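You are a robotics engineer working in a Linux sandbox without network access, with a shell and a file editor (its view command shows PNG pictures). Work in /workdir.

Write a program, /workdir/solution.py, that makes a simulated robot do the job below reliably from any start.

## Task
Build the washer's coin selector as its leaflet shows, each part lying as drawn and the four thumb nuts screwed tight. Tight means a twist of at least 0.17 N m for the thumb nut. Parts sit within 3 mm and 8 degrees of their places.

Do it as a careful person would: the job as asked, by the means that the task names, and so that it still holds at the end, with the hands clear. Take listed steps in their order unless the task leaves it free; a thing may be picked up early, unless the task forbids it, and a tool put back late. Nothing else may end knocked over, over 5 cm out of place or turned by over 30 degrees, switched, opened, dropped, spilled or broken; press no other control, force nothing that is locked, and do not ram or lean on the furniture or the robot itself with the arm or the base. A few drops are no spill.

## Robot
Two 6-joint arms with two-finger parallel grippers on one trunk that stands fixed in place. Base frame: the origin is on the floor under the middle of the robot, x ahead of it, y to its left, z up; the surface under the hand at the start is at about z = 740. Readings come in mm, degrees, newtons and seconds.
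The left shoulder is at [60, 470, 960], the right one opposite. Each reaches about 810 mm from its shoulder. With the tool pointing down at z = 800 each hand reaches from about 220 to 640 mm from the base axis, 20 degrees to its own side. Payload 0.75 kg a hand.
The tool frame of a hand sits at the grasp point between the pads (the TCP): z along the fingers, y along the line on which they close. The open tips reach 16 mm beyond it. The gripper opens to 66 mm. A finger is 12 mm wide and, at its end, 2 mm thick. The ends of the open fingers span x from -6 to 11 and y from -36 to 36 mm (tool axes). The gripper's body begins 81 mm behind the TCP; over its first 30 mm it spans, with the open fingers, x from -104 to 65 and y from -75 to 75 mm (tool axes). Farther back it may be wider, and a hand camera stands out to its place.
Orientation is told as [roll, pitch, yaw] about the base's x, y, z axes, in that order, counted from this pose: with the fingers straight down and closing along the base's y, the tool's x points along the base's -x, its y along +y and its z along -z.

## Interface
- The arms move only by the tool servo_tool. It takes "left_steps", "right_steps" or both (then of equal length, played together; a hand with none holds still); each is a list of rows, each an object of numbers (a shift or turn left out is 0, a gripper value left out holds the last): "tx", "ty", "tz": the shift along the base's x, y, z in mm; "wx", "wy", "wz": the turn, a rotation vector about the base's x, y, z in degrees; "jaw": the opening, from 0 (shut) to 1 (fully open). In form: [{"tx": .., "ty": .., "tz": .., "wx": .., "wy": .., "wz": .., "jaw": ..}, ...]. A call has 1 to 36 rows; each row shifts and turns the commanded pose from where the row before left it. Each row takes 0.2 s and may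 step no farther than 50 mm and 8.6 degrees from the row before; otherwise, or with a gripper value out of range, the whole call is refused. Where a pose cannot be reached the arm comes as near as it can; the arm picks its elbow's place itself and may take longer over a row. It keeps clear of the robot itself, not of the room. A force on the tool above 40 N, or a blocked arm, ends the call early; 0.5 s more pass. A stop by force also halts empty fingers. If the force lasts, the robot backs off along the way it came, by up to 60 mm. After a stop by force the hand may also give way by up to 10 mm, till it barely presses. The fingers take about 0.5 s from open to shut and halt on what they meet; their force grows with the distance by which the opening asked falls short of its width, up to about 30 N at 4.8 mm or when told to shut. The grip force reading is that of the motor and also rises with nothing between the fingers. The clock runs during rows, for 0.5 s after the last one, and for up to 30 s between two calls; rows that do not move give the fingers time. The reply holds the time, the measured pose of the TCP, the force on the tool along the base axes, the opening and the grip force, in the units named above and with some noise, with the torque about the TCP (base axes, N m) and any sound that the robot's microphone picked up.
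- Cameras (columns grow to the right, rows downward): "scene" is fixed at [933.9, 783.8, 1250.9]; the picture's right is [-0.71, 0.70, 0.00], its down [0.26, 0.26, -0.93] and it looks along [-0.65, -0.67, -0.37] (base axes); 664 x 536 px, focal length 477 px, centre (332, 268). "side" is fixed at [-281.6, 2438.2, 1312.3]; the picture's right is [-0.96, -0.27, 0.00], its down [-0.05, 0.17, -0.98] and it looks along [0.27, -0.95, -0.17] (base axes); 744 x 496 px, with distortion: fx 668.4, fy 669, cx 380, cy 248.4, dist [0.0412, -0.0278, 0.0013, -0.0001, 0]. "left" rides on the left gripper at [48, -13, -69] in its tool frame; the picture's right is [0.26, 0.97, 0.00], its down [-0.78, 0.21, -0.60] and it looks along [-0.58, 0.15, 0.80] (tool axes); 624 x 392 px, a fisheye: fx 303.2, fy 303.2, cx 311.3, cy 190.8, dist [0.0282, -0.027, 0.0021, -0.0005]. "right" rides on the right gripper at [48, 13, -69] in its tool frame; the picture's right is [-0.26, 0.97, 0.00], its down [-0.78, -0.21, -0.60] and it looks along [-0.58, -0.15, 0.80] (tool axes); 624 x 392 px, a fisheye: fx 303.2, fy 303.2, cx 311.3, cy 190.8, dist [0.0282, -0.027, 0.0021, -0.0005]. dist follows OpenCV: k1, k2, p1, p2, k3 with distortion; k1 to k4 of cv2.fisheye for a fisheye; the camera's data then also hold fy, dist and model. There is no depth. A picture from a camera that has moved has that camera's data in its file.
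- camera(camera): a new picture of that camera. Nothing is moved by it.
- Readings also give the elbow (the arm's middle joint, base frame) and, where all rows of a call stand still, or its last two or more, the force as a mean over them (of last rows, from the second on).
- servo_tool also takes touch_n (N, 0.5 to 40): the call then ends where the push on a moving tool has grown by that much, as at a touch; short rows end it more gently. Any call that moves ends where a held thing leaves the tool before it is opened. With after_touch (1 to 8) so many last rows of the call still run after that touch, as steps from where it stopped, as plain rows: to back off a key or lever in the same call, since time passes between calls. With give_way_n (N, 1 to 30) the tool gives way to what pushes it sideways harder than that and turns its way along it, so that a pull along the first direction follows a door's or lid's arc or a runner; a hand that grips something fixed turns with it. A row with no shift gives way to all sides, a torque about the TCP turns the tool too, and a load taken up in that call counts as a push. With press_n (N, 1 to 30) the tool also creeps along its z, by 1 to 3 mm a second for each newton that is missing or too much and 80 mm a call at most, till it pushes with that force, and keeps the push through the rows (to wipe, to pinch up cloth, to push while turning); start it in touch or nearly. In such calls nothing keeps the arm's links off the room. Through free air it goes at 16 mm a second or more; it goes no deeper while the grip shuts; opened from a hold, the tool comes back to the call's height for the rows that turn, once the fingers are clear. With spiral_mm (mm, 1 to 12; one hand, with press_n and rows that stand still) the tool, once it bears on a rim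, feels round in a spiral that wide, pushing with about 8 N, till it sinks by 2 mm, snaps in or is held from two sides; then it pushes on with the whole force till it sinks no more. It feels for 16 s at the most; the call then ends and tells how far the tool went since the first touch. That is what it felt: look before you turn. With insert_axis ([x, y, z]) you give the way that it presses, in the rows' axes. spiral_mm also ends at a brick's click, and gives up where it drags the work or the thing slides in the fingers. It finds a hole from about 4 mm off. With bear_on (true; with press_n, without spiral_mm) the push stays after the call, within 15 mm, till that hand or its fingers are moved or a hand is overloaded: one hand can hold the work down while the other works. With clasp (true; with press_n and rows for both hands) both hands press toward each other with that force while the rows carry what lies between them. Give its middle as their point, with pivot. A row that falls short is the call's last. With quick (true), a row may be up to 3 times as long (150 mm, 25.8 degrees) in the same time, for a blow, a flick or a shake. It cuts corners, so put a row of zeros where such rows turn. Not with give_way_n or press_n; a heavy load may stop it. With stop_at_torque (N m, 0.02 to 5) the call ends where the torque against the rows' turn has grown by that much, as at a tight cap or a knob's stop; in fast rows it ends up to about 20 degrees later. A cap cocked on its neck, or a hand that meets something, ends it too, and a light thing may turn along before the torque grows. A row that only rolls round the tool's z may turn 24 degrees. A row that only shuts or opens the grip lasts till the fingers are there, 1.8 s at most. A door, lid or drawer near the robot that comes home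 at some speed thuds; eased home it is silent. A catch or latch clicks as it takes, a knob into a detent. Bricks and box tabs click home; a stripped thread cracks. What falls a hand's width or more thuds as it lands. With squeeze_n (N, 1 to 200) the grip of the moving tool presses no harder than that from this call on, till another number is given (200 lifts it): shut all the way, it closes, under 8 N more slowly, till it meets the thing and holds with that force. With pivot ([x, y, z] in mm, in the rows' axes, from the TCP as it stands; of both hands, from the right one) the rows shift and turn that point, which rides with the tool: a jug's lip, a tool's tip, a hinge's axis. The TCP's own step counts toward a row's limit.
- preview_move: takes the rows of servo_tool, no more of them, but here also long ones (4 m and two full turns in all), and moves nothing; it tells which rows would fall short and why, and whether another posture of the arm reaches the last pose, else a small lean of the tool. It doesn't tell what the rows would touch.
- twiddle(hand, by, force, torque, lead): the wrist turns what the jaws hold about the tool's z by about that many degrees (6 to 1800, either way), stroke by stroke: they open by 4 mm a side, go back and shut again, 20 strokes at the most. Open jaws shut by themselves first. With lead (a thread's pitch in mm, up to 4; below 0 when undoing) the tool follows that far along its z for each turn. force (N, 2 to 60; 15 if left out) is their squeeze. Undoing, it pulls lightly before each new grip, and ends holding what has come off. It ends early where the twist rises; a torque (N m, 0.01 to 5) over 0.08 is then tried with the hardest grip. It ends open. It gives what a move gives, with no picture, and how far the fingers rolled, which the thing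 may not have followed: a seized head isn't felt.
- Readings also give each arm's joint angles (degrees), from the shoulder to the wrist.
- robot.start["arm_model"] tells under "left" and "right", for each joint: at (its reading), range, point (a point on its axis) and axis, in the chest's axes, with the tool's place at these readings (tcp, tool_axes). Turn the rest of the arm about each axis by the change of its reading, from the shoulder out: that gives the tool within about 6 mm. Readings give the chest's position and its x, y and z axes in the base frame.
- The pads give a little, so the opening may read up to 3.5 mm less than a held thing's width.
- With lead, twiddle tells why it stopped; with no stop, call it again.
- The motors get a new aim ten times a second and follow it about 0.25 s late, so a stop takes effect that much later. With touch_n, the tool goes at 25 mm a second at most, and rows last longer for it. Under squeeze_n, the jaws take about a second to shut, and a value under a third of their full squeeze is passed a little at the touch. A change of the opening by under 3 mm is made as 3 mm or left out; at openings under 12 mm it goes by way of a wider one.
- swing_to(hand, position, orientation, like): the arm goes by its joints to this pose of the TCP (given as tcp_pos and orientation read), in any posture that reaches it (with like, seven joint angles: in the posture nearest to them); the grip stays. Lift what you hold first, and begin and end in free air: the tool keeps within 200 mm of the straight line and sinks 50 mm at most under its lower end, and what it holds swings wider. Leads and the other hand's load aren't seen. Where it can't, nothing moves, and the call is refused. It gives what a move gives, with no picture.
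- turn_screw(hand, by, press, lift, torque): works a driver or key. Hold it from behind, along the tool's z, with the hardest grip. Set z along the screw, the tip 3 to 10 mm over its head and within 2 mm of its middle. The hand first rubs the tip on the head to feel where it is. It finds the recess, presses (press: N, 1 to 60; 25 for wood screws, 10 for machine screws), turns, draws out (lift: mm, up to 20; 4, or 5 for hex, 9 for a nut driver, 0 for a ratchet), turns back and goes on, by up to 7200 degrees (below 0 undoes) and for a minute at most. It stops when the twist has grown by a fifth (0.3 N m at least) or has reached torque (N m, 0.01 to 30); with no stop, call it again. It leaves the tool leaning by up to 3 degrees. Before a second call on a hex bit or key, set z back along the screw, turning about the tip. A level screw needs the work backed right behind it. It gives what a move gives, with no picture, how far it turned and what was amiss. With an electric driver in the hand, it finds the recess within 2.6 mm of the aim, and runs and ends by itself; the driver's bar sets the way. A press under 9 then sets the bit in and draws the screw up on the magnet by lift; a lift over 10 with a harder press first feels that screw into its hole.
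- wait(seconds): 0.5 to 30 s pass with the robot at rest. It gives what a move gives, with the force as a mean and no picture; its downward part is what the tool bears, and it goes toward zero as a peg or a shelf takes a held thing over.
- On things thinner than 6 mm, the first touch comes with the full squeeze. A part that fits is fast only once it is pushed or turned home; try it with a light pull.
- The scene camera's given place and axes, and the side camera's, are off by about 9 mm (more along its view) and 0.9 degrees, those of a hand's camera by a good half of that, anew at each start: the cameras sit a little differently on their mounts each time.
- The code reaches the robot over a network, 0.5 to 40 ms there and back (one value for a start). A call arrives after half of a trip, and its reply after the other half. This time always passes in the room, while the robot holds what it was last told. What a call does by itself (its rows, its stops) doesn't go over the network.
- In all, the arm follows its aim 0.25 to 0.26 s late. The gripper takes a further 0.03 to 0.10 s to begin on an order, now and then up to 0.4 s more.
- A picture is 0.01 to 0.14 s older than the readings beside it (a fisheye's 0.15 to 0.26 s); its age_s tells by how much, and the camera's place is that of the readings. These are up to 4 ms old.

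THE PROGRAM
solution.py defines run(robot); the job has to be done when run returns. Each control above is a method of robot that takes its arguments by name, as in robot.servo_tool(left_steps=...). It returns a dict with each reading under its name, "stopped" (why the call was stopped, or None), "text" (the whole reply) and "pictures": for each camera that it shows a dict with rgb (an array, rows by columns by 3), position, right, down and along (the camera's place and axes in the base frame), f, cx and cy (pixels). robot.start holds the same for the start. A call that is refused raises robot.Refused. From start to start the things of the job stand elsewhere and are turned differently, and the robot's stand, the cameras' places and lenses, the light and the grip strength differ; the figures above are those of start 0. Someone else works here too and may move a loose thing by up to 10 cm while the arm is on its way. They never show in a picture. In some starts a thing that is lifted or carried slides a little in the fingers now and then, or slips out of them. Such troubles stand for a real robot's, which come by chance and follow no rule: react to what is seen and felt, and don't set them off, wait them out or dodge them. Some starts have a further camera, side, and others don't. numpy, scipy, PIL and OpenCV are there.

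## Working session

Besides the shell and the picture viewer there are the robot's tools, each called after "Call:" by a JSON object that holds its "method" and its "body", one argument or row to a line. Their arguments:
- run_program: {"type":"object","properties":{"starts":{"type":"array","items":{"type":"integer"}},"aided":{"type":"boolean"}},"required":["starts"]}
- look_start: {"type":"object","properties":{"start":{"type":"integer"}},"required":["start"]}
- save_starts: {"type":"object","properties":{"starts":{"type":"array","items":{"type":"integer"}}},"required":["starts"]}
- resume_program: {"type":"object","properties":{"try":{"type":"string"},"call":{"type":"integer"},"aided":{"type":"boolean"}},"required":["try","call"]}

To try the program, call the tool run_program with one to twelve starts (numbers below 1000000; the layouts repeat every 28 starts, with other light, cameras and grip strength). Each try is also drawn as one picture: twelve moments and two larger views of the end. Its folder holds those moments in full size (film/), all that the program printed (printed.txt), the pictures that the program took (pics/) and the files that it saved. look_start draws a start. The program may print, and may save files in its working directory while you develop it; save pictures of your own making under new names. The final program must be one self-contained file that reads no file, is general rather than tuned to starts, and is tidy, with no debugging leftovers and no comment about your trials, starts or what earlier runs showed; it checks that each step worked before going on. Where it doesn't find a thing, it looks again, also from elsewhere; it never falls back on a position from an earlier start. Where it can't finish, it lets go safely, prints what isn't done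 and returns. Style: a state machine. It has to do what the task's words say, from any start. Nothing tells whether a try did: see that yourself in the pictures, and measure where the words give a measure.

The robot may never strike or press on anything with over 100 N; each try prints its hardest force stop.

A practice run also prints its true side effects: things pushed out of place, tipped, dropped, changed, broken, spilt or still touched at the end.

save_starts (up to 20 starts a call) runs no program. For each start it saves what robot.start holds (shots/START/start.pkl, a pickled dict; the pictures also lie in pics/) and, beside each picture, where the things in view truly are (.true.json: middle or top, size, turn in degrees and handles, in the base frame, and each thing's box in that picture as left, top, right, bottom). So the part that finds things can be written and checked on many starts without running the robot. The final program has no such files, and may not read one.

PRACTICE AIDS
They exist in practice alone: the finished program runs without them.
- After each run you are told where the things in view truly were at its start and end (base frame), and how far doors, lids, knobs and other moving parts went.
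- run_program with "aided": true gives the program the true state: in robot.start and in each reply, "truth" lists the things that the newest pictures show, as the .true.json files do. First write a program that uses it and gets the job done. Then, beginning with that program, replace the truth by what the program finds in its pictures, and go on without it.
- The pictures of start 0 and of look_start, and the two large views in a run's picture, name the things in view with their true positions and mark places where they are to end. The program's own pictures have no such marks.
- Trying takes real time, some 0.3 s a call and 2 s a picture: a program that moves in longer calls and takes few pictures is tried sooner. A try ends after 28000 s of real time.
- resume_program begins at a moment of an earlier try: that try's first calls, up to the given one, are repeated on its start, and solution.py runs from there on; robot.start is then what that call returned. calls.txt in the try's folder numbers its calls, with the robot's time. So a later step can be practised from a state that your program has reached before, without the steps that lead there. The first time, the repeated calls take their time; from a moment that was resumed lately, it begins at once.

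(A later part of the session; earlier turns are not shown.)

```bash
cd /workdir && cat src/e_calibration.py src/f_world.py
```

```text
# ------------------------------------------------------------------------------------------------ calibration

def find_mount(arm, pictures):
    """Finds where the camera sits against the open fingers, from the mean of pictures with various backgrounds."""
    opening = pictures[0].opening
    mean = Picture({**pictures[0].data, "rgb": np.mean([p.rgb for p in pictures], axis=0, dtype=np.float32)}, arm.given_mount)
    shape = finger_edges(opening)
    points, pixels, normals, _ = mean.trace(shape, np.eye(4))
    cores = mean.project(np.array([3, opening / 2 + 3, -5]) * np.c_[np.ones(len(points)), np.sign(points[:, 1]), np.ones(len(points))])
    outward = 4 * normals * np.sign(((pixels - cores) * normals).sum(1, keepdims=True))
    steps = np.arange(-19.5, 20, 1.5)
    offsets = np.stack(np.meshgrid(steps[3:-3], steps[3:-3], steps), -1).reshape(-1, 3)
    tried = mean.project(points[None, ::2] + offsets[:, None])
    outer, inner = (np.log(mean.colours(tried + k * outward[::2]).max(-1) + 25) for k in (1, -1))
    best = offsets[np.clip(outer - inner, -0.7, 0.7).mean(1).argmax()]
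    fit = fit_pose(shape, [mean], pose(t=best), stiffness(0.35, 6), (8, 6, 4, 3, 2), np.eye(4))
    note("mount", arm.side, step_between(np.eye(4), fit.T), fit.score)  #D
    if fit.score > 0.7:
        arm.mount = inverse(fit.T) @ arm.given_mount
    return fit.score > 0.7


def level_grid(frame, us, vs):
    """Points of a frame's level plane, with rows along its first axis and columns along its second."""
    return carry(frame, np.stack(np.meshgrid(us, vs, [0], indexing="ij"), -1)[:, :, 0])


def top_view(picture, points):
    """The colours at a grid of points, and where the picture shows them."""
    pixels = picture.project(points)
    seen = picture.shows(points.reshape(-1, 3), pixels.reshape(-1, 2))
    return picture.colours(pixels), seen.reshape(points.shape[:2])


def greenness(rgb):
    return (rgb[..., 1] - rgb[..., 0]) / (rgb[..., 1] + rgb[..., 0] + 20)


def guess_plate(picture):
    """The pose of the grey, plate-sized patch in the green mat, with a score from 0 to 1."""
    steps = np.arange(-80, 81) * 4.0
    points = level_grid(pose(t=picture.onto(picture.centre + [0, -70], PLATE_TOP)), steps, steps)
    rgb, seen = top_view(picture, points)
    green = np.clip((greenness(rgb) - 0.02) / 0.06, 0, 1) * seen
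    grey = np.clip(3.5 - 10 * np.ptp(rgb, axis=2) / (rgb.max(2) + 20), 0, 1) * (1 - green) * seen
    best = (0.0, np.eye(4))
    grid = level_grid(np.eye(4), steps[45:-45], steps[45:-45])
    for turn in range(-110, -69, 5):
        outside = (np.abs(grid @ spin(turn * EZ))[..., :2] - [97, 67]).max(-1)
        inner, outer = (((outside > low) & (outside < low + 18)).astype(np.float32) for low in (-20, 2))
        shares = [cv2.filter2D(layer.astype(np.float32), -1, ring / ring.sum(), borderType=cv2.BORDER_CONSTANT)
                  for layer, ring in ((grey - green, inner), (green, outer))]
        score = np.minimum(*shares) + 0.5 * (shares[0] + shares[1])
        if score.max() / 2 > best[0]:
            best = (score.max() / 2, pose(spin(turn * EZ), points[np.unravel_index(score.argmax(), score.shape)]))
    return best


def search_plate(picture, guess, spread, tries):
    """Fits the plate from a rough guess, then from poses scattered round the best so far by `spread` mm."""
    random = np.random.default_rng(0)
    best = Fit(guess)
    for attempt in range(tries):
        scatter = random.normal(size=6) * spread * [0.3, 0.3, 0.3, 0.5, 0.5, 0.8] * (attempt > 0)
        start = picture.best_shift(PLATE, nudged(best.T if attempt % 2 else guess, scatter), int(2 * spread))[1]
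        fit = fit_pose(PLATE, [picture], start, stiffness(3, 10), (12, 8, 6, 4, 3, 2))
        best = fit if fit.score > best.score else best
        if best.score > 0.5 and attempt >= 2:
            break
    return best


class Calibration:
    """Learns the plate's pose, and how the true joints and fingers of both arms differ from their readings, from
    sightings of the plate."""

    ARM_SPREAD = [2.0] * 6 + [0.3] * 3 + [1.2] * 3
    NOISE = np.diag([0.08] * 3 + [0.25] * 3) ** 2

    def __init__(self, arms):
        self.arms, self.sightings, self.plate = arms, [], None
        self.counts = {arm.side: 0 for arm in arms}
        self.state, self.prior_state = np.zeros((2, 6 + 12 * len(arms)))
        self.information = self.prior = np.diag(np.array([0.05, 0.05, 20, 100, 100, 1.0] + self.ARM_SPREAD * len(arms)) ** -2)

    def loosen(self):
        """Allows for the plate having been pushed since it was last seen."""
        covariance = np.linalg.inv(self.information)
        covariance[2:5, 2:5] += np.diag([5.0, 20.0, 20.0]) ** 2
        self.sightings, self.prior_state, self.prior = [], self.state.copy(), np.linalg.inv(covariance)

    def add(self, picture, fit):
        if self.plate is None:
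            self.plate = self.first_plate = pose(spin(heading(fit.T[:, 0]) * EZ), [*fit.T[:2, 3], PLATE_TOP])
        self.sightings.append((picture.arm, picture.joints, inverse(picture.tool) @ fit.T,
                               np.linalg.inv(fit.covariance + self.NOISE)))
        self.counts[picture.arm.side] += 1
        for _ in range(3):
            self.improve()

    def improve(self):
        information, gradient = self.prior, self.prior @ (self.state - self.prior_state)
        for arm, joints, plate_in_tool, weight in self.sightings:
            flange, slopes = forward(arm.shoulder, joints + arm.offsets)
            seen = flange @ arm.flange @ plate_in_tool
            error = step_between(self.plate, seen)
            J, first = np.zeros((6, len(self.state))), 6 + 12 * self.arms.index(arm)
            J[:, :6] = -np.eye(6)
            J[:, first:first + 12] = lever(seen[:3, 3] - flange[:3, 3]) @ np.c_[slopes, np.kron(np.eye(2), flange[:3, :3])]
            if self.counts[arm.side] > 4 and len(self.sightings) > 1:
                weight = weight / (1 + error @ weight @ error / 30)
            information = information + J.T @ weight @ J
            gradient = gradient + J.T @ weight @ error
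        self.state, self.information = self.state - np.linalg.solve(information, gradient), information
        self.plate = nudged(self.first_plate, self.state[:6])
        for arm, values in zip(self.arms, self.state[6:].reshape(-1, 12)):
            arm.offsets, arm.flange = values[:6], nudged(np.eye(4), values[6:])


# ------------------------------------------------------------------------------------------------ what is where

class Thing:
    """A part at the pose T. `seat` is its pose on the plate once it has been fitted there. A nut stands `height` over
    its seat until it is screwed down."""

    def __init__(self, kind, T, score=0.0, seat=None):
        self.kind, self.T, self.score, self.seat = kind, T, score, seat
        self.height, self.is_tight = kind.short_of_seat, False
        self.failed_holds = []


class Load:
    """A part in the fingers, at the pose T in the tool's frame. `anchor` is that pose as the grip left it."""

    def __init__(self, thing, grip, T):
        self.thing, self.grip, self.T, self.anchor = thing, grip, T, T

    @property
    def corners(self):
        return carry(self.T, self.thing.kind.shape.corners if self.thing.kind is not COVER else body_cloud(COVER)[::3])


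@lru_cache(maxsize=None)
def cloud_of(shape_or_solid):
    """Points all over a shape, for finding how near the gripper comes to it."""
    solids = getattr(shape_or_solid, "solids", [shape_or_solid])
    rims = [solid.edges[:, :3] for solid in solids]
    return np.vstack(rims + [(rim[::2] + solid.middle) / 2 + (rim[::2] - solid.middle) * EZ / 2 for rim, solid in zip(rims, solids)])


def sheet_cloud(width, depth, z):
    return np.stack(np.meshgrid(np.linspace(-width / 2, width / 2, 25), np.linspace(-depth / 2, depth / 2, 18), [z]), -1).reshape(-1, 3)


PLATE_CLOUD = np.vstack([cloud_of(solid) for solid in PLATE_SOLIDS])
COVER_SHEET = sheet_cloud(194, 134, -7.0)


def body_cloud(kind):
    return np.r_[cloud_of(kind.shape), COVER_SHEET] if kind is COVER else cloud_of(kind.shape)


@lru_cache(maxsize=None)
def mass_centre(kind):
    volumes = [ConvexHull(solid.corners).volume for solid in kind.shape.solids]
    return np.average([solid.corners.mean(0) for solid in kind.shape.solids], axis=0, weights=volumes)


def mass_height(kind, ups):
    """How high the centre of mass lies over a level floor when these directions of the part point up."""
    return (ups @ (mass_centre(kind) - kind.shape.corners).T).max(-1)


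def same_rest(kind, a, b):
    if kind.is_round:
        return any(abs((twin[:3, :3] @ a)[2] - b[2]) < 0.3 for twin in kind.twins)
    return any(angle(twin[:3, :3] @ a, b) < 20 for twin in kind.twins)


@lru_cache(maxsize=None)
def rests_of(kind):
    """The directions in the part that point up when it rests on a level floor, beginning with upright."""
    rests = [EZ]
    if kind in (COVER, ANVIL):
        return rests + [EY] * (kind is ANVIL)
    around = np.array([spin(EZ * turn) @ [0.1, 0, 1] for turn in range(0, 360, 30)])
    faces = -Solid(kind.shape.corners).planes[:, :3]
    for up in unit(faces[np.argsort(mass_height(kind, faces))]):
        stable = (mass_height(kind, unit(around @ aligning(EZ, up).T)) > mass_height(kind, up)).all()
        if stable and not any(same_rest(kind, up, rest) for rest in rests):
            rests.append(up)
    return rests


def attitudes(kind, up, step):
    """The different turns, about `step` degrees apart, of a part that rests with this direction up."""
    if kind.is_round and abs(up[2]) > 0.9:
        return [aligning(up, EZ)]
    twofold = any(angle(twin[:3, :3] @ up, up) < 1 or kind.is_round for twin in kind.twins[1:])
    span = 180 if twofold else 360
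    return [spin(EZ * turn) @ aligning(up, EZ) for turn in np.linspace(0, span, round(span / step), endpoint=False)]


def resting_height(kind, R, floor):
    return floor + (kind.half_height if kind is COVER else -(kind.shape.corners @ R[2]).min())


def nearest_twin(kind, T, like):
    """Among the poses in which the part looks as it does at T, the one that is turned most like `like`."""
    twins = [T @ twin for twin in kind.twins]
    if kind.is_round:
        twins = [pose(aligning(like[:3, 2], twin[:3, 2]) @ like[:3, :3], T[:3, 3]) for twin in twins]
    return min(twins, key=lambda twin: np.linalg.norm(step_between(like, twin)[:3]))


def pinched(kind, grip, T):
    """The part's pose in the tool's frame after the pads have squared and centred it, from the pose T before."""
    across, middle = T[:3, :3] @ grip.across, carry(T, grip.middle)
    by_flank = kind.is_round and abs(grip.across[2]) < 0.5
    R = aligning(T[:3, 2], T[:3, 2] * [1, 0, 1]) if by_flank else aligning(across, EY * np.sign(across[1]))
    return pose(R @ T[:3, :3], R @ (T[:3, 3] - middle) + middle * [1, 0, 1])


def settled(kind, T, floor):
    """The pose into which a part falls that is let go at T just over a level floor."""
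    if kind.is_round:
        ups = [EZ, -EZ, unit(T[2, :3] * [1, 1, 0])]
    else:
        ups = [twin[:3, :3] @ up for up in rests_of(kind) for twin in kind.twins]
    R = aligning(T[:3, :3] @ max(ups, key=lambda up: up @ T[2, :3]), EZ) @ T[:3, :3]
    return pose(R, [*T[:2, 3], resting_height(kind, R, floor)])


class World:
    def __init__(self, calibration):
        self.calibration, self.things = calibration, []
        self.mat, self.leaflet = None, None

    @property
    def plate(self):
        return self.calibration.plate

    def pose_of(self, thing):
        return thing.T if thing.seat is None else self.plate @ thing.seat

    def missing(self, kind):
        return len(kind.seats) - sum(thing.kind is kind for thing in self.things)

    def open_seats(self, kind):
        return [seat for seat in kind.seats if not any(thing.seat is seat for thing in self.things)]

    def loose(self, kind):
        return [thing for thing in self.things if thing.kind is kind and thing.seat is None]

    def slack_nuts(self):
        return [thing for thing in self.things if thing.kind is NUT and thing.seat is not None and not thing.is_tight]

    def uncovered(self):
        """The parts that are not under the cover."""
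        is_open = bool(self.open_seats(COVER))
        return [thing for thing in self.things if is_open or thing.seat is None or thing.kind in (COVER, NUT)]

    def when_due(self, thing):
        """The world as it will be when this part's turn has come."""
        later, kinds = copy.copy(self), KINDS[:KINDS.index(thing.kind) + 1]
        later.things = [other for other in self.things if other is thing or other.kind not in kinds]
        later.things += [Thing(kind, None, seat=seat) for kind in kinds for seat in kind.seats]
        return later

    def explains(self, place):
        """Whether a known part lies at this place."""
        clouds = (carry(self.pose_of(thing), body_cloud(thing.kind) if thing.seat is None else cloud_of(thing.kind.shape))
                  for thing in self.uncovered())
        return any(np.linalg.norm(cloud[:, :2] - place[:2], axis=1).min() < 10 for cloud in clouds)

    def mat_depth(self, points):
        """How far inside the mat's border the points lie."""
        return (MAT_HALF - np.abs(carry(inverse(self.mat), points)[..., :2])).min(-1)

    def plate_depth(self, points):
        return (np.array([97, 67]) - np.abs(carry(inverse(self.plate), points)[..., :2])).min(-1)

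    def outward(self, point):
        """The level direction in which the mat's nearest border is crossed."""
        uv = carry(inverse(self.mat), point)[:2]
        axis = np.argmin(MAT_HALF - np.abs(uv))
        return self.mat[:3, axis] * np.sign(uv[axis])

    def floor(self, points, margin=0.0):
        top = PLATE_TOP + COVER_TOP * (not self.open_seats(COVER))
        return np.where(self.plate_depth(points) > -margin, top, np.where(self.mat_depth(points) > -margin, MAT, TABLE))

    def walls(self):
        """The tall things behind the mat, as (shape, pose)."""
        return [(BASKET, self.mat)] + ([] if self.leaflet is None else [(LEAFLET, self.leaflet)])

    def wall_gap(self, points):
        return min(shape.distance(carry(inverse(T), points)).min() for shape, T in self.walls())

    def cloud(self, without=None):
        """Points on everything low."""
        parts = [carry(self.plate, PLATE_CLOUD), carry(self.mat, cloud_of(BATTENS))]
        parts += [carry(self.pose_of(thing), body_cloud(thing.kind)) for thing in self.things if thing is not without]
        return np.vstack(parts)

    def fitted_blockers(self, plate, without=None):
        """The fitted parts on a plate at this pose, as Picture takes things that may hide others."""
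        return [(thing.kind.shape, plate @ thing.seat, 0.6) for thing in self.things
                if thing.seat is not None and thing is not without]

    def blockers(self, without=None):
        return [] if self.mat is None else [(MAT_SLAB, self.mat, 0.0)] + self.fitted_blockers(self.plate, without)
```

```bash
cd /workdir && cat src/g_plans.py
```

```text
# ------------------------------------------------------------------------------------------------ choosing a hold

PAD = np.array([3.3, 0.0, 13.0])
HOVER = 40.0
NO_WAY = 1e3


def lean_of(tools):
    return np.degrees(np.arccos(np.clip(-tools[..., 2, 2], -1, 1)))


def strain(arm, tools, rises=(0.0, 55.0)):
    """For a stack of tool poses: a cost that grows as the arm nears its limits there or straight above."""
    cost = 0.0
    for rise in rises:
        raised = tools.copy()
        raised[..., 2, 3] += rise
        _, dip, bend, roll, pitch, twist = np.moveaxis(arm.joints_for(raised), -1, 0)
        for margin, comfortable in ((-9.2 - dip, 7), (dip + 135, 10), (bend - 18, 18), (150 - bend, 10), (pitch - 15, 14),
                                    (120 - pitch, 8), (110 - np.abs(roll), 40), (168 - np.abs(twist), 15)):
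            cost = cost + np.where(margin < 0, NO_WAY, 1.5 * np.clip(1 - margin / comfortable, 0, 1) ** 2)
    return cost


def viewpoint(arm, target, distance, turn=0.0, least_lean=-15):
    """The most upright pose that the arm takes with ease in which the target lies `distance` beyond its TCP."""
    facing = spin(EZ * heading(target - arm.shoulder))
    turns = [facing @ spin(-EY * lean) @ spin(EZ * turn) @ TOOL_DOWN for lean in range(least_lean, 66, 5)]
    tools = np.array([pose(R, target - R @ [-12, 0, distance]) for R in turns])
    return tools[np.argmin(strain(arm, tools, [0.0]) + 0.1 * np.arange(len(tools)))]


def way_up(tool):
    """The steepest way along which open fingers leave a part without sweeping sideways."""
    return unit(EZ - tool[:3, 1] * tool[2, 1])


def room(world, tool, opening, cloud):
    """How near the fingers come to the cloud, the floor or the walls, or half of how near the gripper's body comes."""
    hand = fingers(round(opening))
    local = carry(inverse(tool), cloud)
    corners, body = carry(tool, hand.corners), carry(tool, GRIPPER_SKIN)
    gaps = [(corners[:, 2] - world.floor(corners, 3)).min() + 1, (body[:, 2] - world.floor(body, 6)).min() / 2,
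            world.wall_gap(corners), world.wall_gap(body) / 2]
    if len(local):
        gaps += [hand.distance(local).min(), GRIPPER_BODY.distance(local).min() / 2]
    return float(min(gaps))


def crowding(gap):
    return NO_WAY if gap < 0.5 else 6 * max(0.0, 1 - gap / 4) ** 2


class Hold:
    """A grip with the tool's pose in the part's frame."""

    def __init__(self, grip, tool, cost=0.0):
        self.grip, self.tool, self.cost = grip, tool, cost

    def fits(self, kind):
        """Whether both pads bear on the grip, without the fingers meeting the rest of the part first."""
        local = carry(inverse(self.tool), body_cloud(kind))
        x, y, z = local.T
        on_pad = (z < 14.5) & (np.abs(x - PAD[0]) < 9 - z / 4)
        return (all((on_pad & (side * y > self.grip.width / 2 - 1.2)).any() for side in (1, -1))
                and fingers(round(self.grip.width + 2)).distance(local).min() > 0.4)


def holds_of(kind, T):
    """The ways to hold a part that lies at T: each level grip, from both sides, with several leans and depths."""
    holds, up = [], T[2, :3]
    for grip in kind.grips:
        if abs(grip.across @ up) > 0.6:
            continue
        down = unit(grip.across * (grip.across @ up) - up)
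        for across in (grip.across, -grip.across):
            for lean in range(-50, 51, 5):
                z = spin(across * lean) @ down
                R = np.c_[np.cross(across, z), across, z]
                for lift, cost in ((0.0, 0.0), (2.0, 0.4), (4.0, 1.5)):
                    holds.append(Hold(grip, pose(R, grip.middle - lift * down - R @ PAD), cost + grip.cost))
    return holds


def spins_of(kind, T):
    """T, and for a round part the poses that look the same."""
    return [T @ pose(spin(EZ * turn)) for turn in range(0, 360, 15)] if kind.is_round else [T]


def squared(kind, T):
    """T, with a round part that lies on its side turned until its x axis is level."""
    if kind.is_round and abs(T[2, 2]) < 0.75:
        x = unit(np.cross(T[:3, 2], EZ))
        return pose(np.c_[x, np.cross(T[:3, 2], x), T[:3, 2]], T[:3, 3])
    return T


def swung(poses, vectors, pivots):
    """A stack of poses, each turned by its rotation vector about its pivot."""
    R = Rotation.from_rotvec(vectors.reshape(-1, 3), degrees=True).as_matrix().reshape(vectors.shape + (3,))
    result = poses.copy()
    result[..., :3, :3] = R @ poses[..., :3, :3]
    result[..., :3, 3] = np.einsum("...ij,...j->...i", R, poses[..., :3, 3] - pivots) + pivots
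    return result


class Stance:
    """One end of a move: the tool's pose, and the opening with which the fingers come or go."""

    def __init__(self, tool, opening, cost):
        self.tool, self.opening, self.cost = tool, opening, cost


class Site:
    """One end of a move: for each hold, the tool poses that serve there and what they cost."""

    def __init__(self, world, arm, cloud, holds, tools, costs, gaps):
        self.world, self.cloud, self.holds, self.gaps = world, cloud, holds, gaps
        self.tools = tools.reshape(len(holds), -1, 4, 4)
        self.costs = np.broadcast_to(costs, tools.shape[:-2]).reshape(len(holds), -1).astype(float)
        self.costs[self.tools[..., 2, 2] > -0.5] = NO_WAY
        useful = self.costs < NO_WAY
        self.costs[useful] += strain(arm, self.tools[useful]) + (lean_of(self.tools[useful]) / 22) ** 2
        self.least = self.costs.min(1)

    def best(self, index, ceiling):
        """The cheapest stance for a hold once the room round the gripper is counted, if it costs under ceiling."""
        found = None
        for variant in np.argsort(self.costs[index])[:12]:
            cost, tool = self.costs[index, variant], self.tools[index, variant]
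            for extra, gap in enumerate(self.gaps):
                if cost + 0.7 * extra >= ceiling:
                    break
                opening = min(self.holds[index].grip.width + gap, FULL_OPENING)
                near = self.cloud[np.abs(self.cloud[:, :2] - tool[:2, 3]).max(1) < (190 if lean_of(tool) > 25 else 70)]
                total = cost + 0.7 * extra + crowding(room(self.world, tool, opening, near))
                if total < ceiling:
                    found, ceiling = Stance(tool, opening, total), total
        return found


def tools_for(holds, poses):
    return np.array(poses)[None] @ np.array([hold.tool for hold in holds])[:, None]


def pick_site(world, arm, thing, holds, T):
    """The tool may come askew, tipped or turned about the upright, since the pads square the part as they shut."""
    is_upright = abs(T[2, 2]) >= 0.75
    tools = tools_for(holds, spins_of(thing.kind, T) if is_upright else [T])
    skews = [0] if thing.kind.is_round and is_upright else range(-40, 41, 8)
    errors = [(tip, skew) for tip in ([0] if len(skews) == 1 else range(-12, 13, 4)) for skew in skews]
    pads, axes = tools[..., :3, 3] + tools[..., :3, :3] @ PAD, unit(np.cross(tools[..., :3, 1], EZ))
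    tools = np.stack([swung(swung(tools, axes * tip, pads), 0 * axes + EZ * skew, pads) for tip, skew in errors], 2)
    return Site(world, arm, world.cloud(), holds, tools, np.abs(errors) @ [0.4, 0.35], (18, 13, 9, 28))


def seat_site(world, arm, thing, holds, seat):
    kind = thing.kind
    poses = [T for twin in kind.twins for T in spins_of(kind, world.plate @ seat @ twin)]
    return Site(world, arm, world.cloud(without=thing), holds, tools_for(holds, poses), 0.0, (8, 5))


def floor_site(world, arm, thing, holds, poses, costs):
    """The part may be let go aslant, if that leaves the tool more upright and the part falls into its rest."""
    kind, poses = thing.kind, np.array(poses)
    tools = tools_for(holds, poses)
    axes = unit(np.cross(tools[..., :3, 2], -EZ))
    all_tools, all_costs = [], []
    for slant in [0] if kind is COVER else [0, 12, 24, 31, 38]:
        ups = [np.einsum("pji,hpj->hpi", poses[:, :3, :3], EZ * np.cos(a) - np.cross(axes, EZ) * np.sin(a))
               for a in np.radians([slant, slant + 7, slant + 9])]
        heights = [mass_height(kind, up) for up in ups]
        slanted = swung(tools, axes * slant, carry_each(poses, mass_centre(kind)))
        slanted[..., 2, 3] += heights[0] - mass_height(kind, poses[:, 2, :3])
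        all_tools.append(slanted)
        all_costs.append(costs + 0.7 * (slant / 12) ** 2 + NO_WAY * (slant > 0) * ((heights[2] < heights[1]) | (lean_of(tools) < slant)))
    return Site(world, arm, world.cloud(without=thing), holds, np.stack(all_tools, 2), np.stack(all_costs, 2), (8, 5))


def carry_each(poses, point):
    return poses[..., :3, :3] @ point + poses[..., :3, 3]


class Move:
    def __init__(self, arm, hold, pick, place, to_seat):
        self.arm, self.hold, self.pick, self.place, self.to_seat = arm, hold, pick, place, to_seat
        self.cost = hold.cost + pick.cost + place.cost


def cheapest_move(world, arms, thing, place_site, to_seat, ceiling):
    """The cheapest way to take the thing from where it lies to place_site(arm, holds), or None."""
    T = squared(thing.kind, thing.T)
    holds, best = holds_of(thing.kind, T), None
    for hold in holds:
        hold.cost += sum(2 + 3 * (angle(failed.tool[:3, 2], hold.tool[:3, 2]) < 12)
                         for failed in thing.failed_holds if failed.grip is hold.grip)
    for arm in arms if holds else []:
        source = pick_site(world, arm, thing, holds, T)
        if source.least.min() >= ceiling:
            continue
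        target = place_site(arm, holds)
        least = source.least + target.least + [hold.cost for hold in holds]
        for index in np.argsort(least)[:150]:
            hold = holds[index]
            if least[index] >= ceiling:
                break
            pick = hold.fits(thing.kind) and source.best(index, ceiling - hold.cost - target.least[index])
            place = pick and target.best(index, ceiling - hold.cost - pick.cost)
            if place:
                best = Move(arm, hold, pick, place, to_seat)
                ceiling = best.cost
    return best


def free_spots(world, arms, thing):
    """Clear places on the mat for setting a part down: two that both arms reach, and two that suit each arm."""
    kind = thing.kind
    points = level_grid(world.mat, np.arange(-420, 421, 10), np.arange(-145, 141, 10)).reshape(-1, 3)
    cloud = world.cloud(without=thing)[:, :2]
    if kind is COVER:
        clear = cKDTree(cloud / [67, 97]).query(points[:, :2] / [67, 97], p=np.inf)[0] * 67 - 60
    else:
        clear = np.minimum(cKDTree(cloud).query(points[:, :2])[0], world.mat_depth(points) + 8) - kind.shape.reach
    cramped = np.where(clear < 12, NO_WAY, 6 * np.clip(1 - clear / 60, 0, 1) ** 2)
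    reaches = np.array([np.linalg.norm((points - arm.shoulder)[:, :2], axis=1) for arm in arms])
    spots = []
    for cost in [np.clip(reaches.max(0) - 560, 0, None) / 25, *(np.abs(reaches - 380) / 60)]:
        cost = cost + cramped
        for _ in range(2):
            if cost.min() < NO_WAY:
                spots.append(points[cost.argmin()])
                cost = cost + NO_WAY * (np.linalg.norm(points - spots[-1], axis=1) < 70)
    return spots


def onward_costs(world, arms, thing, poses, seat):
    """For upright poses of the part on the mat: what it costs to take it from each to its seat."""
    holds, costs = holds_of(thing.kind, poses[0]), np.full(len(poses), 25.0)
    for arm in arms:
        target = seat_site(world, arm, thing, holds, seat)
        least = target.least + [hold.cost for hold in holds]
        for index in np.argsort(least)[:40]:
            place = least[index] < 25 and holds[index].fits(thing.kind) and target.best(index, 25)
            if place:
                tools = tools_for([holds[index]], [T for upright in poses for T in spins_of(thing.kind, upright)])[0]
                picks = (strain(arm, tools) + (lean_of(tools) / 22) ** 2).reshape(len(poses), -1).min(1)
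                costs = np.minimum(costs, picks + place.cost + holds[index].cost)
    return costs


def resting_places(world, arms, thing, seat):
    """Poses in which the part may be set down on its way to the seat, and what the rest of the way costs from each."""
    kind, spots = thing.kind, free_spots(world, arms, thing)
    turns = (0, 180) if kind is COVER else range(0, 360, 30)

    def laid(up):
        return [pose(R, [*spot[:2], resting_height(kind, R, MAT)])
                for spot in spots for R in (spin(EZ * (turn + heading(world.mat[:, 0]))) @ aligning(up, EZ) for turn in turns)]

    if not spots:
        return [], []
    upright = laid(EZ)
    onward = onward_costs(world, arms, thing, upright, seat)
    flips = [twin for twin in kind.twins if twin[2, 2] < 0][:1]
    poses = upright + [T @ flip for flip in flips for T in upright]
    costs = list(onward) * (1 + len(flips))
    if max((twin[:3, :3] @ thing.T[2, :3])[2] for twin in kind.twins) < 0.75:
        lies = squared(kind, thing.T)[2, :3]
        ups = [lies] if kind.is_round and abs(lies[2]) < 0.75 else \
            [EY, -EY] if kind.is_round else [twin[:3, :3] @ up for up in rests_of(kind)[1:] for twin in kind.twins]
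        for up in ups:
            if abs(up[2]) < 0.5 and mass_height(kind, up) < 13:
                poses += laid(up)
                costs += [onward.min() + 14] * len(upright)
    return poses, np.array(costs)


def plan_relay(world, arms, thing, relay_cost=0.0, ceiling=120.0, seat=None):
    """The move that takes the thing to a place on the mat from which it gets to a seat most easily, or None."""
    poses, costs = resting_places(world, arms, thing, world.open_seats(thing.kind)[0] if seat is None else seat)
    return cheapest_move(world, arms, thing, lambda arm, holds: floor_site(world, arm, thing, holds, poses, costs + relay_cost),
                         False, ceiling) if poses else None


def plan_move(world, arms, thing, seat, relay_cost=5.0):
    """The next move of the thing: to its seat, or onto the mat where it then lies better. None if there is no way."""
    direct = None
    if abs(thing.T[2, 2]) > 0.993 and (thing.T[2, 2] > 0 or any(twin[2, 2] < 0 for twin in thing.kind.twins)):
        direct = cheapest_move(world, arms, thing, lambda arm, holds: seat_site(world, arm, thing, holds, seat), True, 40)
    if direct and direct.cost < relay_cost + 2:
        return direct
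    return plan_relay(world, arms, thing, relay_cost, direct.cost if direct else 120.0, seat) or direct


def gets_hemmed_in(world, arms, thing):
    """Whether a part beside the plate will be much harder to pick up when its turn has come than it is now."""
    def cost(world):
        T = squared(thing.kind, thing.T)
        move = cheapest_move(world, arms, thing, lambda arm, holds: pick_site(world, arm, thing, holds, T), False, 120.0)
        return move.cost if move else NO_WAY

    return world.plate_depth(thing.T[:3, 3]) > -130 and cost(world.when_due(thing)) > cost(world) + 8


class Stroke:
    """A way to turn a nut: the arm, its tool's first pose in the plate's frame, and how far it turns from there."""

    OPENING = 42.0

    def __init__(self, arm, tool, span):
        self.arm, self.tool, self.span = arm, tool, span


def plan_stroke(world, arms, nut):
    """The longest stroke round a nut on its stud, or None. Far from the shoulder, the tool leans all along it."""
    middle, cloud = carry(world.pose_of(nut), NUT.grips[0].middle), world.cloud(without=nut)
    strokes = []
    for arm in arms:
        for lean in (0, 12, 18, 24, 30, 35):
            turns = [spin(EZ * (heading(middle - arm.shoulder) + turn)) @ spin(-EY * lean) @ TOOL_DOWN for turn in range(144, -145, -8)]
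            tools = np.array([pose(R, middle - R @ PAD) for R in turns])
            easy = strain(arm, tools, (0.0, 35.0)) < 4.5
            easy[easy] = [room(world, tool, Stroke.OPENING, cloud) > 2.5 for tool in tools[easy]]
            runs = [np.r_[easy[first:], False].argmin() for first in range(len(tools))]
            if max(runs) > 3:
                strokes.append(Stroke(arm, inverse(world.plate) @ tools[np.argmax(runs)], 8 * (max(runs) - 1)))
    return max(strokes, key=lambda stroke: stroke.span - lean_of(stroke.tool), default=None)


def pairings(world, arms, kind):
    """Pairs of a loose part and an open seat, beginning with those that share out the parts best."""
    things, seats = world.loose(kind), world.open_seats(kind)

    def stretch(arm, T):
        return max(0.0, np.linalg.norm((T[:3, 3] - arm.shoulder)[:2]) - 500) ** 2

    costs = np.array([[min(stretch(arm, thing.T) + stretch(arm, world.plate @ seat) for arm in arms) for seat in seats]
                      for thing in things]).reshape(len(things), len(seats))
    best = list(zip(*linear_sum_assignment(costs)))
    return [(things[i], seats[j]) for i, j in sorted(np.ndindex(costs.shape), key=lambda pair: (pair not in best, costs[pair]))]
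```

```bash
cd /workdir && cat src/h_finding.py; cat harness.py; cat x.py
```

```text
# ------------------------------------------------------------------------------------------------ finding things

def green_picture(picture):
    """The picture with nothing in it but the borders of green areas."""
    green = np.clip(greenness(picture.smooth) / 0.08, -1, 1)[..., None] * np.full(3, 60.0) + 128
    return Picture({**picture.data, "rgb": np.uint8(green)}, picture.camera, picture.blockers)


def find_mat(pictures):
    """The mat's pose from pictures that show all of it, or None."""
    points = level_grid(pose(t=(0, 0, MAT)), np.arange(100, 900, 5.0), np.arange(-850, 850, 5.0))
    votes = np.zeros(points.shape[:2])
    for picture in pictures:
        rgb, seen = top_view(picture, points)
        votes += np.sign(greenness(rgb) - 0.02) * seen / np.linalg.norm(points - picture.eye, axis=2) ** 4
    _, labels, stats, _ = cv2.connectedComponentsWithStats(cv2.morphologyEx(np.uint8(votes > 0), cv2.MORPH_OPEN, np.ones((5, 5))))
    if len(stats) < 2:
        return None
    patch = points[labels == 1 + stats[1:, cv2.CC_STAT_AREA].argmax()]
    centre, sides, turn = cv2.minAreaRect(patch[:, :2].astype(np.float32))
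    turn = (turn + 90 * (sides[1] > sides[0])) % 180 - 180
    fit = fit_pose(MAT_GREEN, [green_picture(picture) for picture in pictures], pose(spin(turn * EZ), (*centre, MAT)),
                   stiffness([0.02, 0.02, 2], [10, 10, 0.1]), (16, 10, 6, 4))
    note("mat", sides, fit.score, fit.T[:3, 3], heading(fit.T[:, 0]))  #D
    return fit.T if np.abs(np.sort(sides)[::-1] - 2 * MAT_HALF).max() < 60 else None


def find_leaflet(mat, pictures):
    """The pose of the leaflet on its easel behind the mat, or None."""
    guesses = [mat @ pose(spin(turn * EZ) @ spin(LEAFLET_SLOPE * EX), (u, 235, -7))
               for u in range(-200, 201, 40) for turn in (-5, 0, 5)]
    prior = stiffness([0.1, 0.1, 4], [20, 20, 0.5])
    best = max((fit_pose(LEAFLET, pictures, guess, prior, (28, 16, 8, 4, 2)) for guess in guesses), key=lambda fit: fit.score)
    note("leaflet", best.score, (inverse(mat) @ best.T)[:3, 3], heading((inverse(mat) @ best.T)[:, 0]))  #D
    return best.T if best.score > 0.25 else None


CELL = 1.5
BENCH_US, BENCH_VS = np.arange(-560, 560, CELL), np.arange(-203, 275, CELL)


def colour_gap(rgb, ground):
    """How much colours differ from a ground colour, in hue and in brightness; 1 is a clear difference."""
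    ratio = np.log((rgb + 25) / (ground + 25.0))
    light = ratio.mean(-1, keepdims=True)
    return np.linalg.norm(ratio - light, axis=-1) / 0.12, np.abs(light[..., 0]) / 0.35


def oddness(rgb, on_green):
    """From 0 to 1: how much each colour of a top view differs from its surroundings, unless it runs on in a line."""
    image = np.uint8(np.clip(rgb, 0, 255))
    grounds = [cv2.medianBlur(image, 35)]
    for axis in (0, 1):
        index = np.clip(np.arange(0, image.shape[axis], 3) + np.arange(-56, 57, 7)[:, None], 0, image.shape[axis] - 1)
        grounds.append(cv2.resize(np.median(np.take(image, index, axis), axis), image.shape[1::-1]))
    odd = np.min([np.hypot(*colour_gap(rgb, ground)) for ground in grounds], axis=0)
    if on_green.sum() > 2000:
        unlike_mat = 1.3 * colour_gap(rgb, np.median(rgb[on_green], axis=0))[0]
        odd = np.where(on_green, np.maximum(np.minimum(odd, unlike_mat), np.minimum(unlike_mat, 1 - greenness(rgb) / 0.04)), odd)
    return odd ** 4 / (1 + odd ** 4)


def odd_map(world, pictures, with_plate):
    """The bench's grid of points, and how odd they look in the pictures that show them best."""
    points = level_grid(shifted(world.mat, 3 * EZ), BENCH_US, BENCH_VS)
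    on_plate = world.plate_depth(points) > 0
    points[on_plate, 2] = world.floor(points[on_plate]) + (7 if with_plate else 0)
    green = (world.mat_depth(points) > 10) & ~on_plate
    total, weights = np.zeros(green.shape), np.full(green.shape, 1e-9)
    fixed = [(shape, T, 3.0) for shape, T in world.walls()] + [(BATTENS, world.mat, 3.0), (PLATE_BLOCK, world.plate, 4.0)]
    for picture in pictures:
        foot = carry(inverse(world.mat), picture.eye)
        window = np.ix_(np.abs(BENCH_US - foot[0]) < 240, np.abs(BENCH_VS - foot[1]) < 280)
        rgb, seen = top_view(picture.placed(picture.camera, picture.blockers + fixed), points[window])
        weight = seen * (200 / np.linalg.norm(points[window] - picture.eye, axis=2)) ** 8
        total[window] += oddness(rgb, seen & green[window]) * weight
        weights[window] += weight
    return points, total / weights * (weights > 0.003)


def odd_places(points, odd):
    """The middles of the odd patches, the oddest first."""
    solid = cv2.morphologyEx(cv2.GaussianBlur(odd, (0, 0), 1.5), cv2.MORPH_OPEN, np.ones((4, 4)))
    places = []
    while solid.max() > 0.22 and len(places) < 60:
        peak = np.unravel_index(solid.argmax(), solid.shape)
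        labels = cv2.connectedComponents(np.uint8(solid > 0.5 * solid[peak]))[1]
        patch = (labels == labels[peak]) & (np.linalg.norm(points - points[peak], axis=2) < 70)
        places.append(points[patch].mean(0))
        solid[cv2.dilate(np.uint8(patch), np.ones((7, 7))) > 0] = 0
    return places


def along_ray(picture, T, z):
    """T, slid along the camera's line of sight to the height z."""
    way = T[:3, 3] - picture.eye
    return pose(T[:3, :3], picture.eye + way * (z - picture.eye[2]) / way[2])


def supports(world, kind, place, upright):
    """The floors that a part at this place may rest on, each with a tilt that an edge under it may give it."""
    level = np.eye(3)
    if kind is COVER:
        return [(MAT + 14, level), (MAT, level)]
    depth, hinge_line = world.mat_depth(place), np.cross(EZ, world.outward(place))
    found = [(MAT, level)] * int(depth > -9) + [(TABLE, level)] * int(depth < 3)
    if upright and -kind.shape.reach - 3 < depth < 8:
        found += [(TABLE, spin(hinge_line * tilt)) for tilt in (16, 30)]
    depth = world.plate_depth(place)
    if depth > -kind.shape.reach:
        top = float(world.floor(place, kind.shape.reach))
        tilts = [spin(spin(EZ * turn) @ EX * 22) for turn in range(0, 360, 60)]
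        found = found * int(depth < 3) + [(top, level)] + [(top if depth > 0 else MAT, tilt) for tilt in tilts]
    return found


def candidates(world, kind, picture, place, span_mm, rests):
    """Poses of a part of this kind near the place that match the picture, the best first, as (score, pose)."""
    span = int(span_mm * picture.focal[0] / np.linalg.norm(place - picture.eye))
    found = []
    for up in rests:
        for floor, tilt in supports(world, kind, place, up[2] > 0.99):
            for R in attitudes(kind, up, min(15, 190 / kind.shape.reach)):
                z = resting_height(kind, tilt @ R, floor)
                score, T = picture.best_shift(kind.shape, along_ray(picture, pose(tilt @ R, place), z), span)
                found.append((score, along_ray(picture, T, z)))
    return sorted(found, key=lambda entry: -entry[0])


def lying_prior(world, kind, T):
    """How far a part's pose may be from one that is guessed from its support."""
    at_edge = abs(world.mat_depth(T[:3, 3]) + kind.shape.reach / 2) < kind.shape.reach / 2 + 8
    if at_edge or world.plate_depth(T[:3, 3]) > -kind.shape.reach and kind is not COVER:
        return stiffness([5, 5, 8], [10, 10, 2])
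    return stiffness([0.6, 0.6, 8], [10, 10, 1.2])


def refit(world, kind, picture, T, span_mm):
    """Fits the part to a picture, from a pose that may be off sideways by span_mm."""
    span = int(span_mm * picture.focal[0] / np.linalg.norm(T[:3, 3] - picture.eye))
    T = along_ray(picture, picture.best_shift(kind.shape, T, span)[1], T[2, 3])
    fits = [fit_pose(kind.shape, [picture], T @ like, lying_prior(world, kind, T), (4, 3, 2)) for like in kind.lookalikes]
    return max(fits, key=lambda fit: fit.score)


def best_views(pictures, place, count):
    """The pictures that show the place and its surroundings from nearest."""
    around = place + np.array([[0, 0, 0], [14, 0, 0], [-14, 0, 0], [0, 14, 0], [0, -14, 0]])
    clear = [picture for picture in pictures if picture.shows(around).all()]
    return sorted(clear, key=lambda picture: np.linalg.norm(picture.eye - place))[:count]


def tinted(tint, colours):
    """The share of the colours that have the tint. Those that glare may have paled count less."""
    hsv = cv2.cvtColor(np.float32(colours).reshape(1, -1, 3) / 255, cv2.COLOR_RGB2HSV)[0]
    hsv[:, 0] = (hsv[:, 0] + 90) % 360 - 90
    low, high = np.array(tint).T
    within = (hsv >= low) & (hsv <= high + 0.01)
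    paled = (hsv[:, 2] > 0.6) & (hsv[:, 1] < 0.5) & (within[:, 0] | (hsv[:, 1] < 0.13) | (hsv[:, 2] > 0.97))
    return float(np.maximum(within.all(1), 0.45 * paled).mean())


def likeness(kind, picture, fit):
    """From 0 to 1: how much what the picture shows at the fitted pose looks like such a part."""
    inner = carry(fit.T, np.vstack([(cloud_of(solid)[::3] - solid.middle) * 0.7 + solid.middle for solid in kind.shape.solids]))
    inner = inner[picture.shows(inner) & (inner[:, 2] > fit.T[2, 3] + 3 if kind.shape.is_polished else True)]
    if len(inner) < 5:
        return 0.0
    share = tinted(kind.tint, picture.colours(picture.project(inner)))
    if kind is SWITCH:
        button = picture.project(carry(fit.T, (cloud_of(kind.shape.solids[1]) - [-8, 8, 0]) * 0.6 + [-8, 8.5, 0]))
        share = min(share, 0.45) + min(tinted(RED, picture.colours(button)), 0.3) / 2
    return (fit.score + fit.weakest) / 2 * min(1.0, 0.4 + share)


def recognise(world, kind, views, place, span_mm=14):
    """The likeliest part of this kind near the place."""
    def best_among(rests):
        best = Thing(kind, pose(t=place))
        for _, T in candidates(world, kind, views[0], place, span_mm, rests)[:4]:
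            fit = refit(world, kind, views[0], T, 1)
            score = likeness(kind, views[0], fit)
            best = Thing(kind, fit.T, score) if score > best.score else best
        others = [likeness(kind, view, refit(world, kind, view, best.T, 8)) for view in views[1:]]
        best.score = np.mean(sorted([best.score, *others])[-2:])
        return best

    upright = best_among([EZ])
    tipped = [up for up in rests_of(kind)[1:] if mass_height(kind, up) < 12.5]
    if not tipped or upright.score > 0.62 and world.mat_depth(place) > 10:
        return upright
    other = best_among(tipped)
    other.score -= 0.06
    return max(upright, other, key=lambda thing: thing.score)


def find_again(world, thing, picture):
    """The part near its known pose. That pose is preferred to other ways of lying which look much the same."""
    fit = refit(world, thing.kind, picture, thing.T, 12)
    same = Thing(thing.kind, fit.T, likeness(thing.kind, picture, fit))
    if same.score > 0.62:
        return same
    other = recognise(world, thing.kind, [picture], thing.T[:3, 3])
    return other if other.score > same.score + 0.07 else same


def find_at_seat(world, thing, pictures):
    """A fitted part in or over its seat, from pictures that are told in the plate's frame."""
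    kind, seat = thing.kind, thing.seat
    others = world.fitted_blockers(np.eye(4), without=thing) + [(POCKETS, np.eye(4), 0.0)]
    views = [picture.placed(picture.camera, picture.blockers + others) for picture in pictures]
    finds = []
    for rise in {0.0, kind.short_of_seat or 4.0, kind.catch}:
        fit = fit_pose(kind.shape, views, shifted(seat, rise * EZ), stiffness(3, 2.5), (5, 3, 2))
        share = np.median([likeness(kind, view, Fit(fit.T, 1.0, 1.0)) for view in views])
        finds.append(Thing(kind, fit.T, fit.score * share + 0.04 * (rise <= kind.short_of_seat)))
    return max(finds, key=lambda found: found.score)


def is_home(thing, found):
    step = step_between(thing.seat, found.T)
    return (found.score > 0.3 and np.linalg.norm(step[:3]) < 7 and np.linalg.norm(step[3:5]) < 2.8
            and -4 < step[5] < 2.3 + (0 if thing.is_tight else thing.kind.short_of_seat))


def overlap(world, a, b, gap=0.0):
    """Whether two parts come nearer to each other than the gap."""
    A, B = world.pose_of(a), world.pose_of(b)
    return np.linalg.norm(A[:3, 3] - B[:3, 3]) < a.kind.shape.reach + b.kind.shape.reach + gap and \
        a.kind.shape.distance(carry(inverse(A) @ B, cloud_of(b.kind.shape))).min() < gap


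def take_stock(world, pictures, near=None, with_plate=False):
    """Adds the missing parts that the pictures show to the world. Returns the finds that are too doubtful for that."""
    def accept(things, least):
        for thing in sorted(things, key=lambda thing: -thing.score):
            if thing.score > least and world.missing(thing.kind) and not any(overlap(world, thing, other, -1.0) for other in world.things):
                world.things.append(thing)
                note("  found", thing.kind.name, thing.score, thing.T[:3, 3], "tilt", angle(thing.T[:3, 2], EZ))  #D

    places = [place for place in odd_places(*odd_map(world, pictures, with_plate)) if world.wall_gap(place) > 4]
    if near is not None:
        places = [place for place in places if 8 < np.linalg.norm(place - near) < 40] + [near]
    finds, disc = [], level_grid(np.eye(4), *[np.arange(-10, 11, 2.0)] * 2)
    for place in places:
        views = best_views(pictures, place, 3)
        if views and not world.explains(place):
            kinds = [kind for kind in KINDS if world.missing(kind)
                     and max(tinted(kind.tint, view.colours(view.project(place + disc))) for view in views) > 0.12]
            things = [recognise(world, kind, views, place) for kind in kinds]
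            accept(things, 0.66)
            finds += things
    accept(finds, 0.53 if near is None else 0.47)
    return [thing for thing in finds if thing.score > 0.25 and thing not in world.things]


# ================================================================ development harness
import pickle, time, traceback
np.set_printoptions(precision=2, suppress=True, linewidth=220)
_log = []; _notes = []; _t0 = time.time(); _calls = [0]
def note(*a):
    line = f"[{_calls[0]}] " + " ".join(f"{x:.2f}" if isinstance(x, (float, np.floating)) else str(x) for x in a)
    if not _notes: _notes.append(open("notes.txt", "w"))
    _notes[0].write(line + "\n"); _notes[0].flush()
def keep(tag, picture, items=()):
    _log.append(("keep", tag, _calls[0], picture.data.get("call"), picture.camera, picture.blockers[0][1], getattr(picture, "opening", 66.0), [(getattr(k, "name", k), T) for k, T in items]))
class Spy:
    def __init__(self, robot): self._r = robot; self.start = robot.start; self.Refused = robot.Refused; self.truth = {}
    def __getattr__(self, name):
        f = getattr(self._r, name)
        def call(**k):
            if _calls[0] >= globals().get("LIMIT", 1500): raise SystemExit("call limit")
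            r = f(**k); _calls[0] += 1
            q = {a: b for a, b in r.items() if a != "pictures"}
            for cam, p in (r.get("pictures") or {}).items():
                p["call"] = _calls[0]
                q["pic"] = {**p, "rgb": cv2.imencode(".jpg", p["rgb"], [cv2.IMWRITE_JPEG_QUALITY, 97, cv2.IMWRITE_JPEG_SAMPLING_FACTOR, cv2.IMWRITE_JPEG_SAMPLING_FACTOR_444])[1]}
            _log.append((name, _calls[0], k, q))
            extra = [l for l in r["text"].split("\n") if not l.startswith(("left_", "right_", "time_s", "chest", "head pan")) and "joints allow" not in l and "stops so far" not in l]
            if name != "camera" and (extra or r["stopped"]): note("   >>", name, " | ".join(extra)[:400])
            return r
        return call
_states = {}
_shared = {id(o): n for n, o in [((k.name, "kind"), k) for k in KINDS] + [((k.name, "seat", i), T) for k in KINDS for i, T in enumerate(k.seats)]}
_shared_back = dict([((k.name, "kind"), k) for k in KINDS] + [((k.name, "seat", i), T) for k in KINDS for i, T in enumerate(k.seats)])
_CL = ("Job", "Arm", "World", "Calibration", "Thing", "Load", "Move", "Hold", "Stance", "Grip", "Screwing", "Stroke")
import io
class _P(pickle.Pickler):
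    def persistent_id(self, o):
        if isinstance(o, Spy): return ("robot",)
        if isinstance(o, type) and o.__name__ in _CL: return ("class", o.__name__)
        if isinstance(o, dict) and "pictures" in o: return ("reply", {a: b for a, b in o.items() if a != "pictures"})
        return _shared.get(id(o))
def checkpoint(job, state):
    f = io.BytesIO(); _P(f).dump((job, state.__name__)); _states[_calls[0]] = f.getvalue()
def restore(blob, robot):
    class U(pickle.Unpickler):
        def persistent_load(self, p): return robot if p[0] == "robot" else globals()[p[1]] if p[0] == "class" else p[1] if p[0] == "reply" else _shared_back[p]
    return U(io.BytesIO(blob)).load()
_run = run
if "RESUME" in globals():
    def _run(robot):
        job, name = restore(pickle.load(open(f"/workdir/runs/{RESUME[0]}/states.pkl", "rb"))[RESUME[1]], robot); _calls[0] = RESUME[1]
        resumed(job, robot) if "resumed" in globals() else job.run(getattr(job, name))
def run(robot):
    try: _run(Spy(robot))
    except SystemExit as e: note("stop", e)
    except BaseException:
        note(traceback.format_exc()); print(traceback.format_exc()[-700:])
    finally:
        pickle.dump(_log, open("log.pkl", "wb")); pickle.dump(_states, open("states.pkl", "wb")); import resource; print("MB", resource.getrusage(0).ru_maxrss // 1024, end=" "); print(f"calls {_calls[0]} real {time.time() - _t0:.0f} cpu {time.process_time():.0f}")
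LIMIT=1900
```

```bash
cd /workdir && cat dg.py; python3 dg.py 030_start2 | grep start2\ ; tail -30 runs/030_start2/notes.txt | cut -c1-300; ls runs/030_start2; cat runs/030_start2/printed.txt
```

```text
"""dg.py run_prefix...: compact digest"""
import sys,glob,re,os
import numpy as np
def nums(s): return [float(x) for x in re.findall(r'-?\d+\.?\d*',s)]
for d in [d for a in sys.argv[1:] for d in sorted(glob.glob('/workdir/runs/'+a+'*'))]:
    out=[];last=None
    for l in open(d+'/notes.txt'):
        m=re.match(r'\[(\d+)\] +(.*)',l)
        if not m: out.append('\n'+l.strip()[:150]);continue
        n,t=int(m[1]),m[2]
        if t.startswith('plan'):
            k=re.match(r'plan (.*) (left|right) cost (\S+) (\w+) leans (\S+) (\S+)',t);out.append(f"|{n} {k[1].replace(' ','')[:6]} {k[2][0].upper()}{'>' if k[4]=='relay' else ''}{float(k[5]):.0f}/{float(k[6]):.0f}")
        elif t.startswith(('peck','! peck')): v=nums(t);out.append(f"{'P' if t[0]=='!' else 'p'}{v[-2]-v[-1]:.0f}"+('' if v[-2]-v[-1]<-2.2 else f"({np.hypot(v[-3],v[-4]):.1f})"))
        elif t.startswith(('CHECK','INSPECT')):
            v=nums(t);sc=v[-7];far=abs(v[-1]-6*('nut' in t and t[0]=='C'))>1.5 or np.hypot(v[-2],v[-3])>1.2 or np.linalg.norm(v[-6:-3])>3.5
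            if t[0]=='C' or far or sc<.4: out.append(t[0]+(t.split()[1][:4] if t[0]=='I' else '')+f"{sc:.2f}"[1:]+(f"(z{v[-1]:.1f},xy{np.hypot(v[-2],v[-3]):.1f},a{np.linalg.norm(v[-6:-3]):.0f})" if far else ''))
        elif t.startswith('! slid?'): v=nums(t);out.append('SLID' if v[1]>v[0]+.12 else f's{v[0]:.1f}')
        elif t.startswith('grip'):
            v=nums(t)
            if not -4<v[0]-v[1]<2.5: out.append(f'GRIP{v[0]:.0f}/{v[1]:.0f}')
        elif t.startswith('seen') and nums(t)[0]<.5: out.append(f'seen{nums(t)[0]:.2f}')
        elif t.startswith('near') and nums(t)[0]<.45: out.append(f'near{nums(t)[0]:.2f}')
        elif t.startswith('>>') and 'torque' in t: out.append('TQ')
        elif t.startswith('>>'): out.append(f'[{n} {t[3:75]}]')
        elif t.startswith('!'): out.append(f'[{n}{t[:100]}]')
        elif t.startswith('== ') and t.split()[1] not in('choose','approach','grasp','carry','insert','check','put_home','start_nut','nip_up','doubt_nut','give_up_hold'): out.append(t.split()[1].upper()[:7])
        elif t.startswith(('stop','Trace')): out.append(t[:30])
    s=re.sub(r'\b(\S+)( \1(?= |$))+',lambda m:f"{m[1]}x{len(m[0].split())}",' '.join(out));print(os.path.basename(d),f'({n})',s,'\n')
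030_start2 (350) SURVEY |71 roller R25/25 p0(0.3) p-1(0.4) P-1(0.4) P-1(0.6) P-6 C.78 |142 shortr R15/15 p-5 C.93 |179 longra L10/10 p-0(1.9) p-9 C.92 |220 anvil R15/15 p-2(0.5) p-4 C.85 |254 magnet L15/15 p-1(0.8) p-4 C.69(z-0.1,xy0.3,a4) |294 wedge R>31/52 SET_DOW [316 servo_tool right hand out of reach, approached as far as the arm can: ro] HINDERE SET_DOW [319 servo_tool right hand out of reach, approached as far as the arm can: ro] HINDERE SET_DOW [322 servo_tool right hand out of reach, approached as far as the arm can: ro] HINDERE SET_DOW [325 servo_tool right hand out of reach, approached as far as the arm can: ro] HINDERE SET_DOW [328 servo_tool right hand out of reach, approached as far as the arm can: ro] HINDERE SET_DOW [331 servo_tool right hand out of reach, approached as far as the arm can: ro] HINDERE SET_DOW [334 servo_tool right hand out of reach, approached as far as the arm can: ro] HINDERE SET_DOW [337 servo_tool right hand out of reach, approached as far as the arm can: ro] HINDERE SET_DOW [340 servo_tool right hand out of reach, approached as far as the arm can: ro] HINDERE SET_DOW [343 servo_tool right hand out of reach, approached as far as the arm can: ro] HINDERE SET_DOW [346 servo_tool right hand out of reach, approached as far as the arm can: ro] HINDERE FINISH [348 servo_tool right hand out of reach, approached as far as the arm can: ro] HINDERE FINISH [350 servo_tool right hand out of reach, approached as far as the arm can: ro] HINDERE FINISH 
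[334] == hindered wedge right
[336] == carry wedge right
[336] == set_down wedge right
[337]    >> servo_tool right hand out of reach, approached as far as the arm can: row 9 (row 9: the arm would meet the robot's body; short by 10.0 mm and 0.0 degrees)
[337] hindered it found no way there; nothing moved
[337] == hindered wedge right
[339] == carry wedge right
[339] == set_down wedge right
[340]    >> servo_tool right hand out of reach, approached as far as the arm can: row 9 (row 9: the arm would meet the robot's body; short by 13.0 mm and 0.0 degrees)
[340] hindered it found no way there; nothing moved
[340] == hindered wedge right
[342] == carry wedge right
[342] == set_down wedge right
[343]    >> servo_tool right hand out of reach, approached as far as the arm can: row 9 (row 9: the arm would meet the robot's body; short by 12.0 mm and 0.0 degrees)
[343] hindered it found no way there; nothing moved
[343] == hindered wedge right
[345] == carry wedge right
[345] == set_down wedge right
[346]    >> servo_tool right hand out of reach, approached as far as the arm can: row 9 (row 9: the arm would meet the robot's body; short by 11.0 mm and 0.0 degrees)
[346] hindered it found no way there; nothing moved
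[346] == hindered wedge right
[346] == finish wedge right
[348]    >> servo_tool right hand out of reach, approached as far as the arm can: row 10 (row 10: the arm would meet the robot's body; short by 12.0 mm and 0.0 degrees)
[348] hindered it found no way there; nothing moved
[348] == hindered wedge right
[348] == finish wedge right
[350]    >> servo_tool right hand out of reach, approached as far as the arm can: row 10 (row 10: the arm would meet the robot's body; short by 12.0 mm and 0.0 degrees)
[350] hindered it found no way there; nothing moved
[350] == hindered wedge right
[350] == finish wedge right
calls.txt
film
film.png
log.pkl
notes.txt
pics
printed.txt
solution.py
states.pkl
Not done: wedge not fitted, switch not fitted, lever not fitted, cradle not fitted, spacer not fitted, spacer not fitted, spacer not fitted, spacer not fitted, cover not fitted, nut not fitted, nut not fitted, nut not fitted, nut not fitted
MB 611 calls 350 real 841 cpu 51
```

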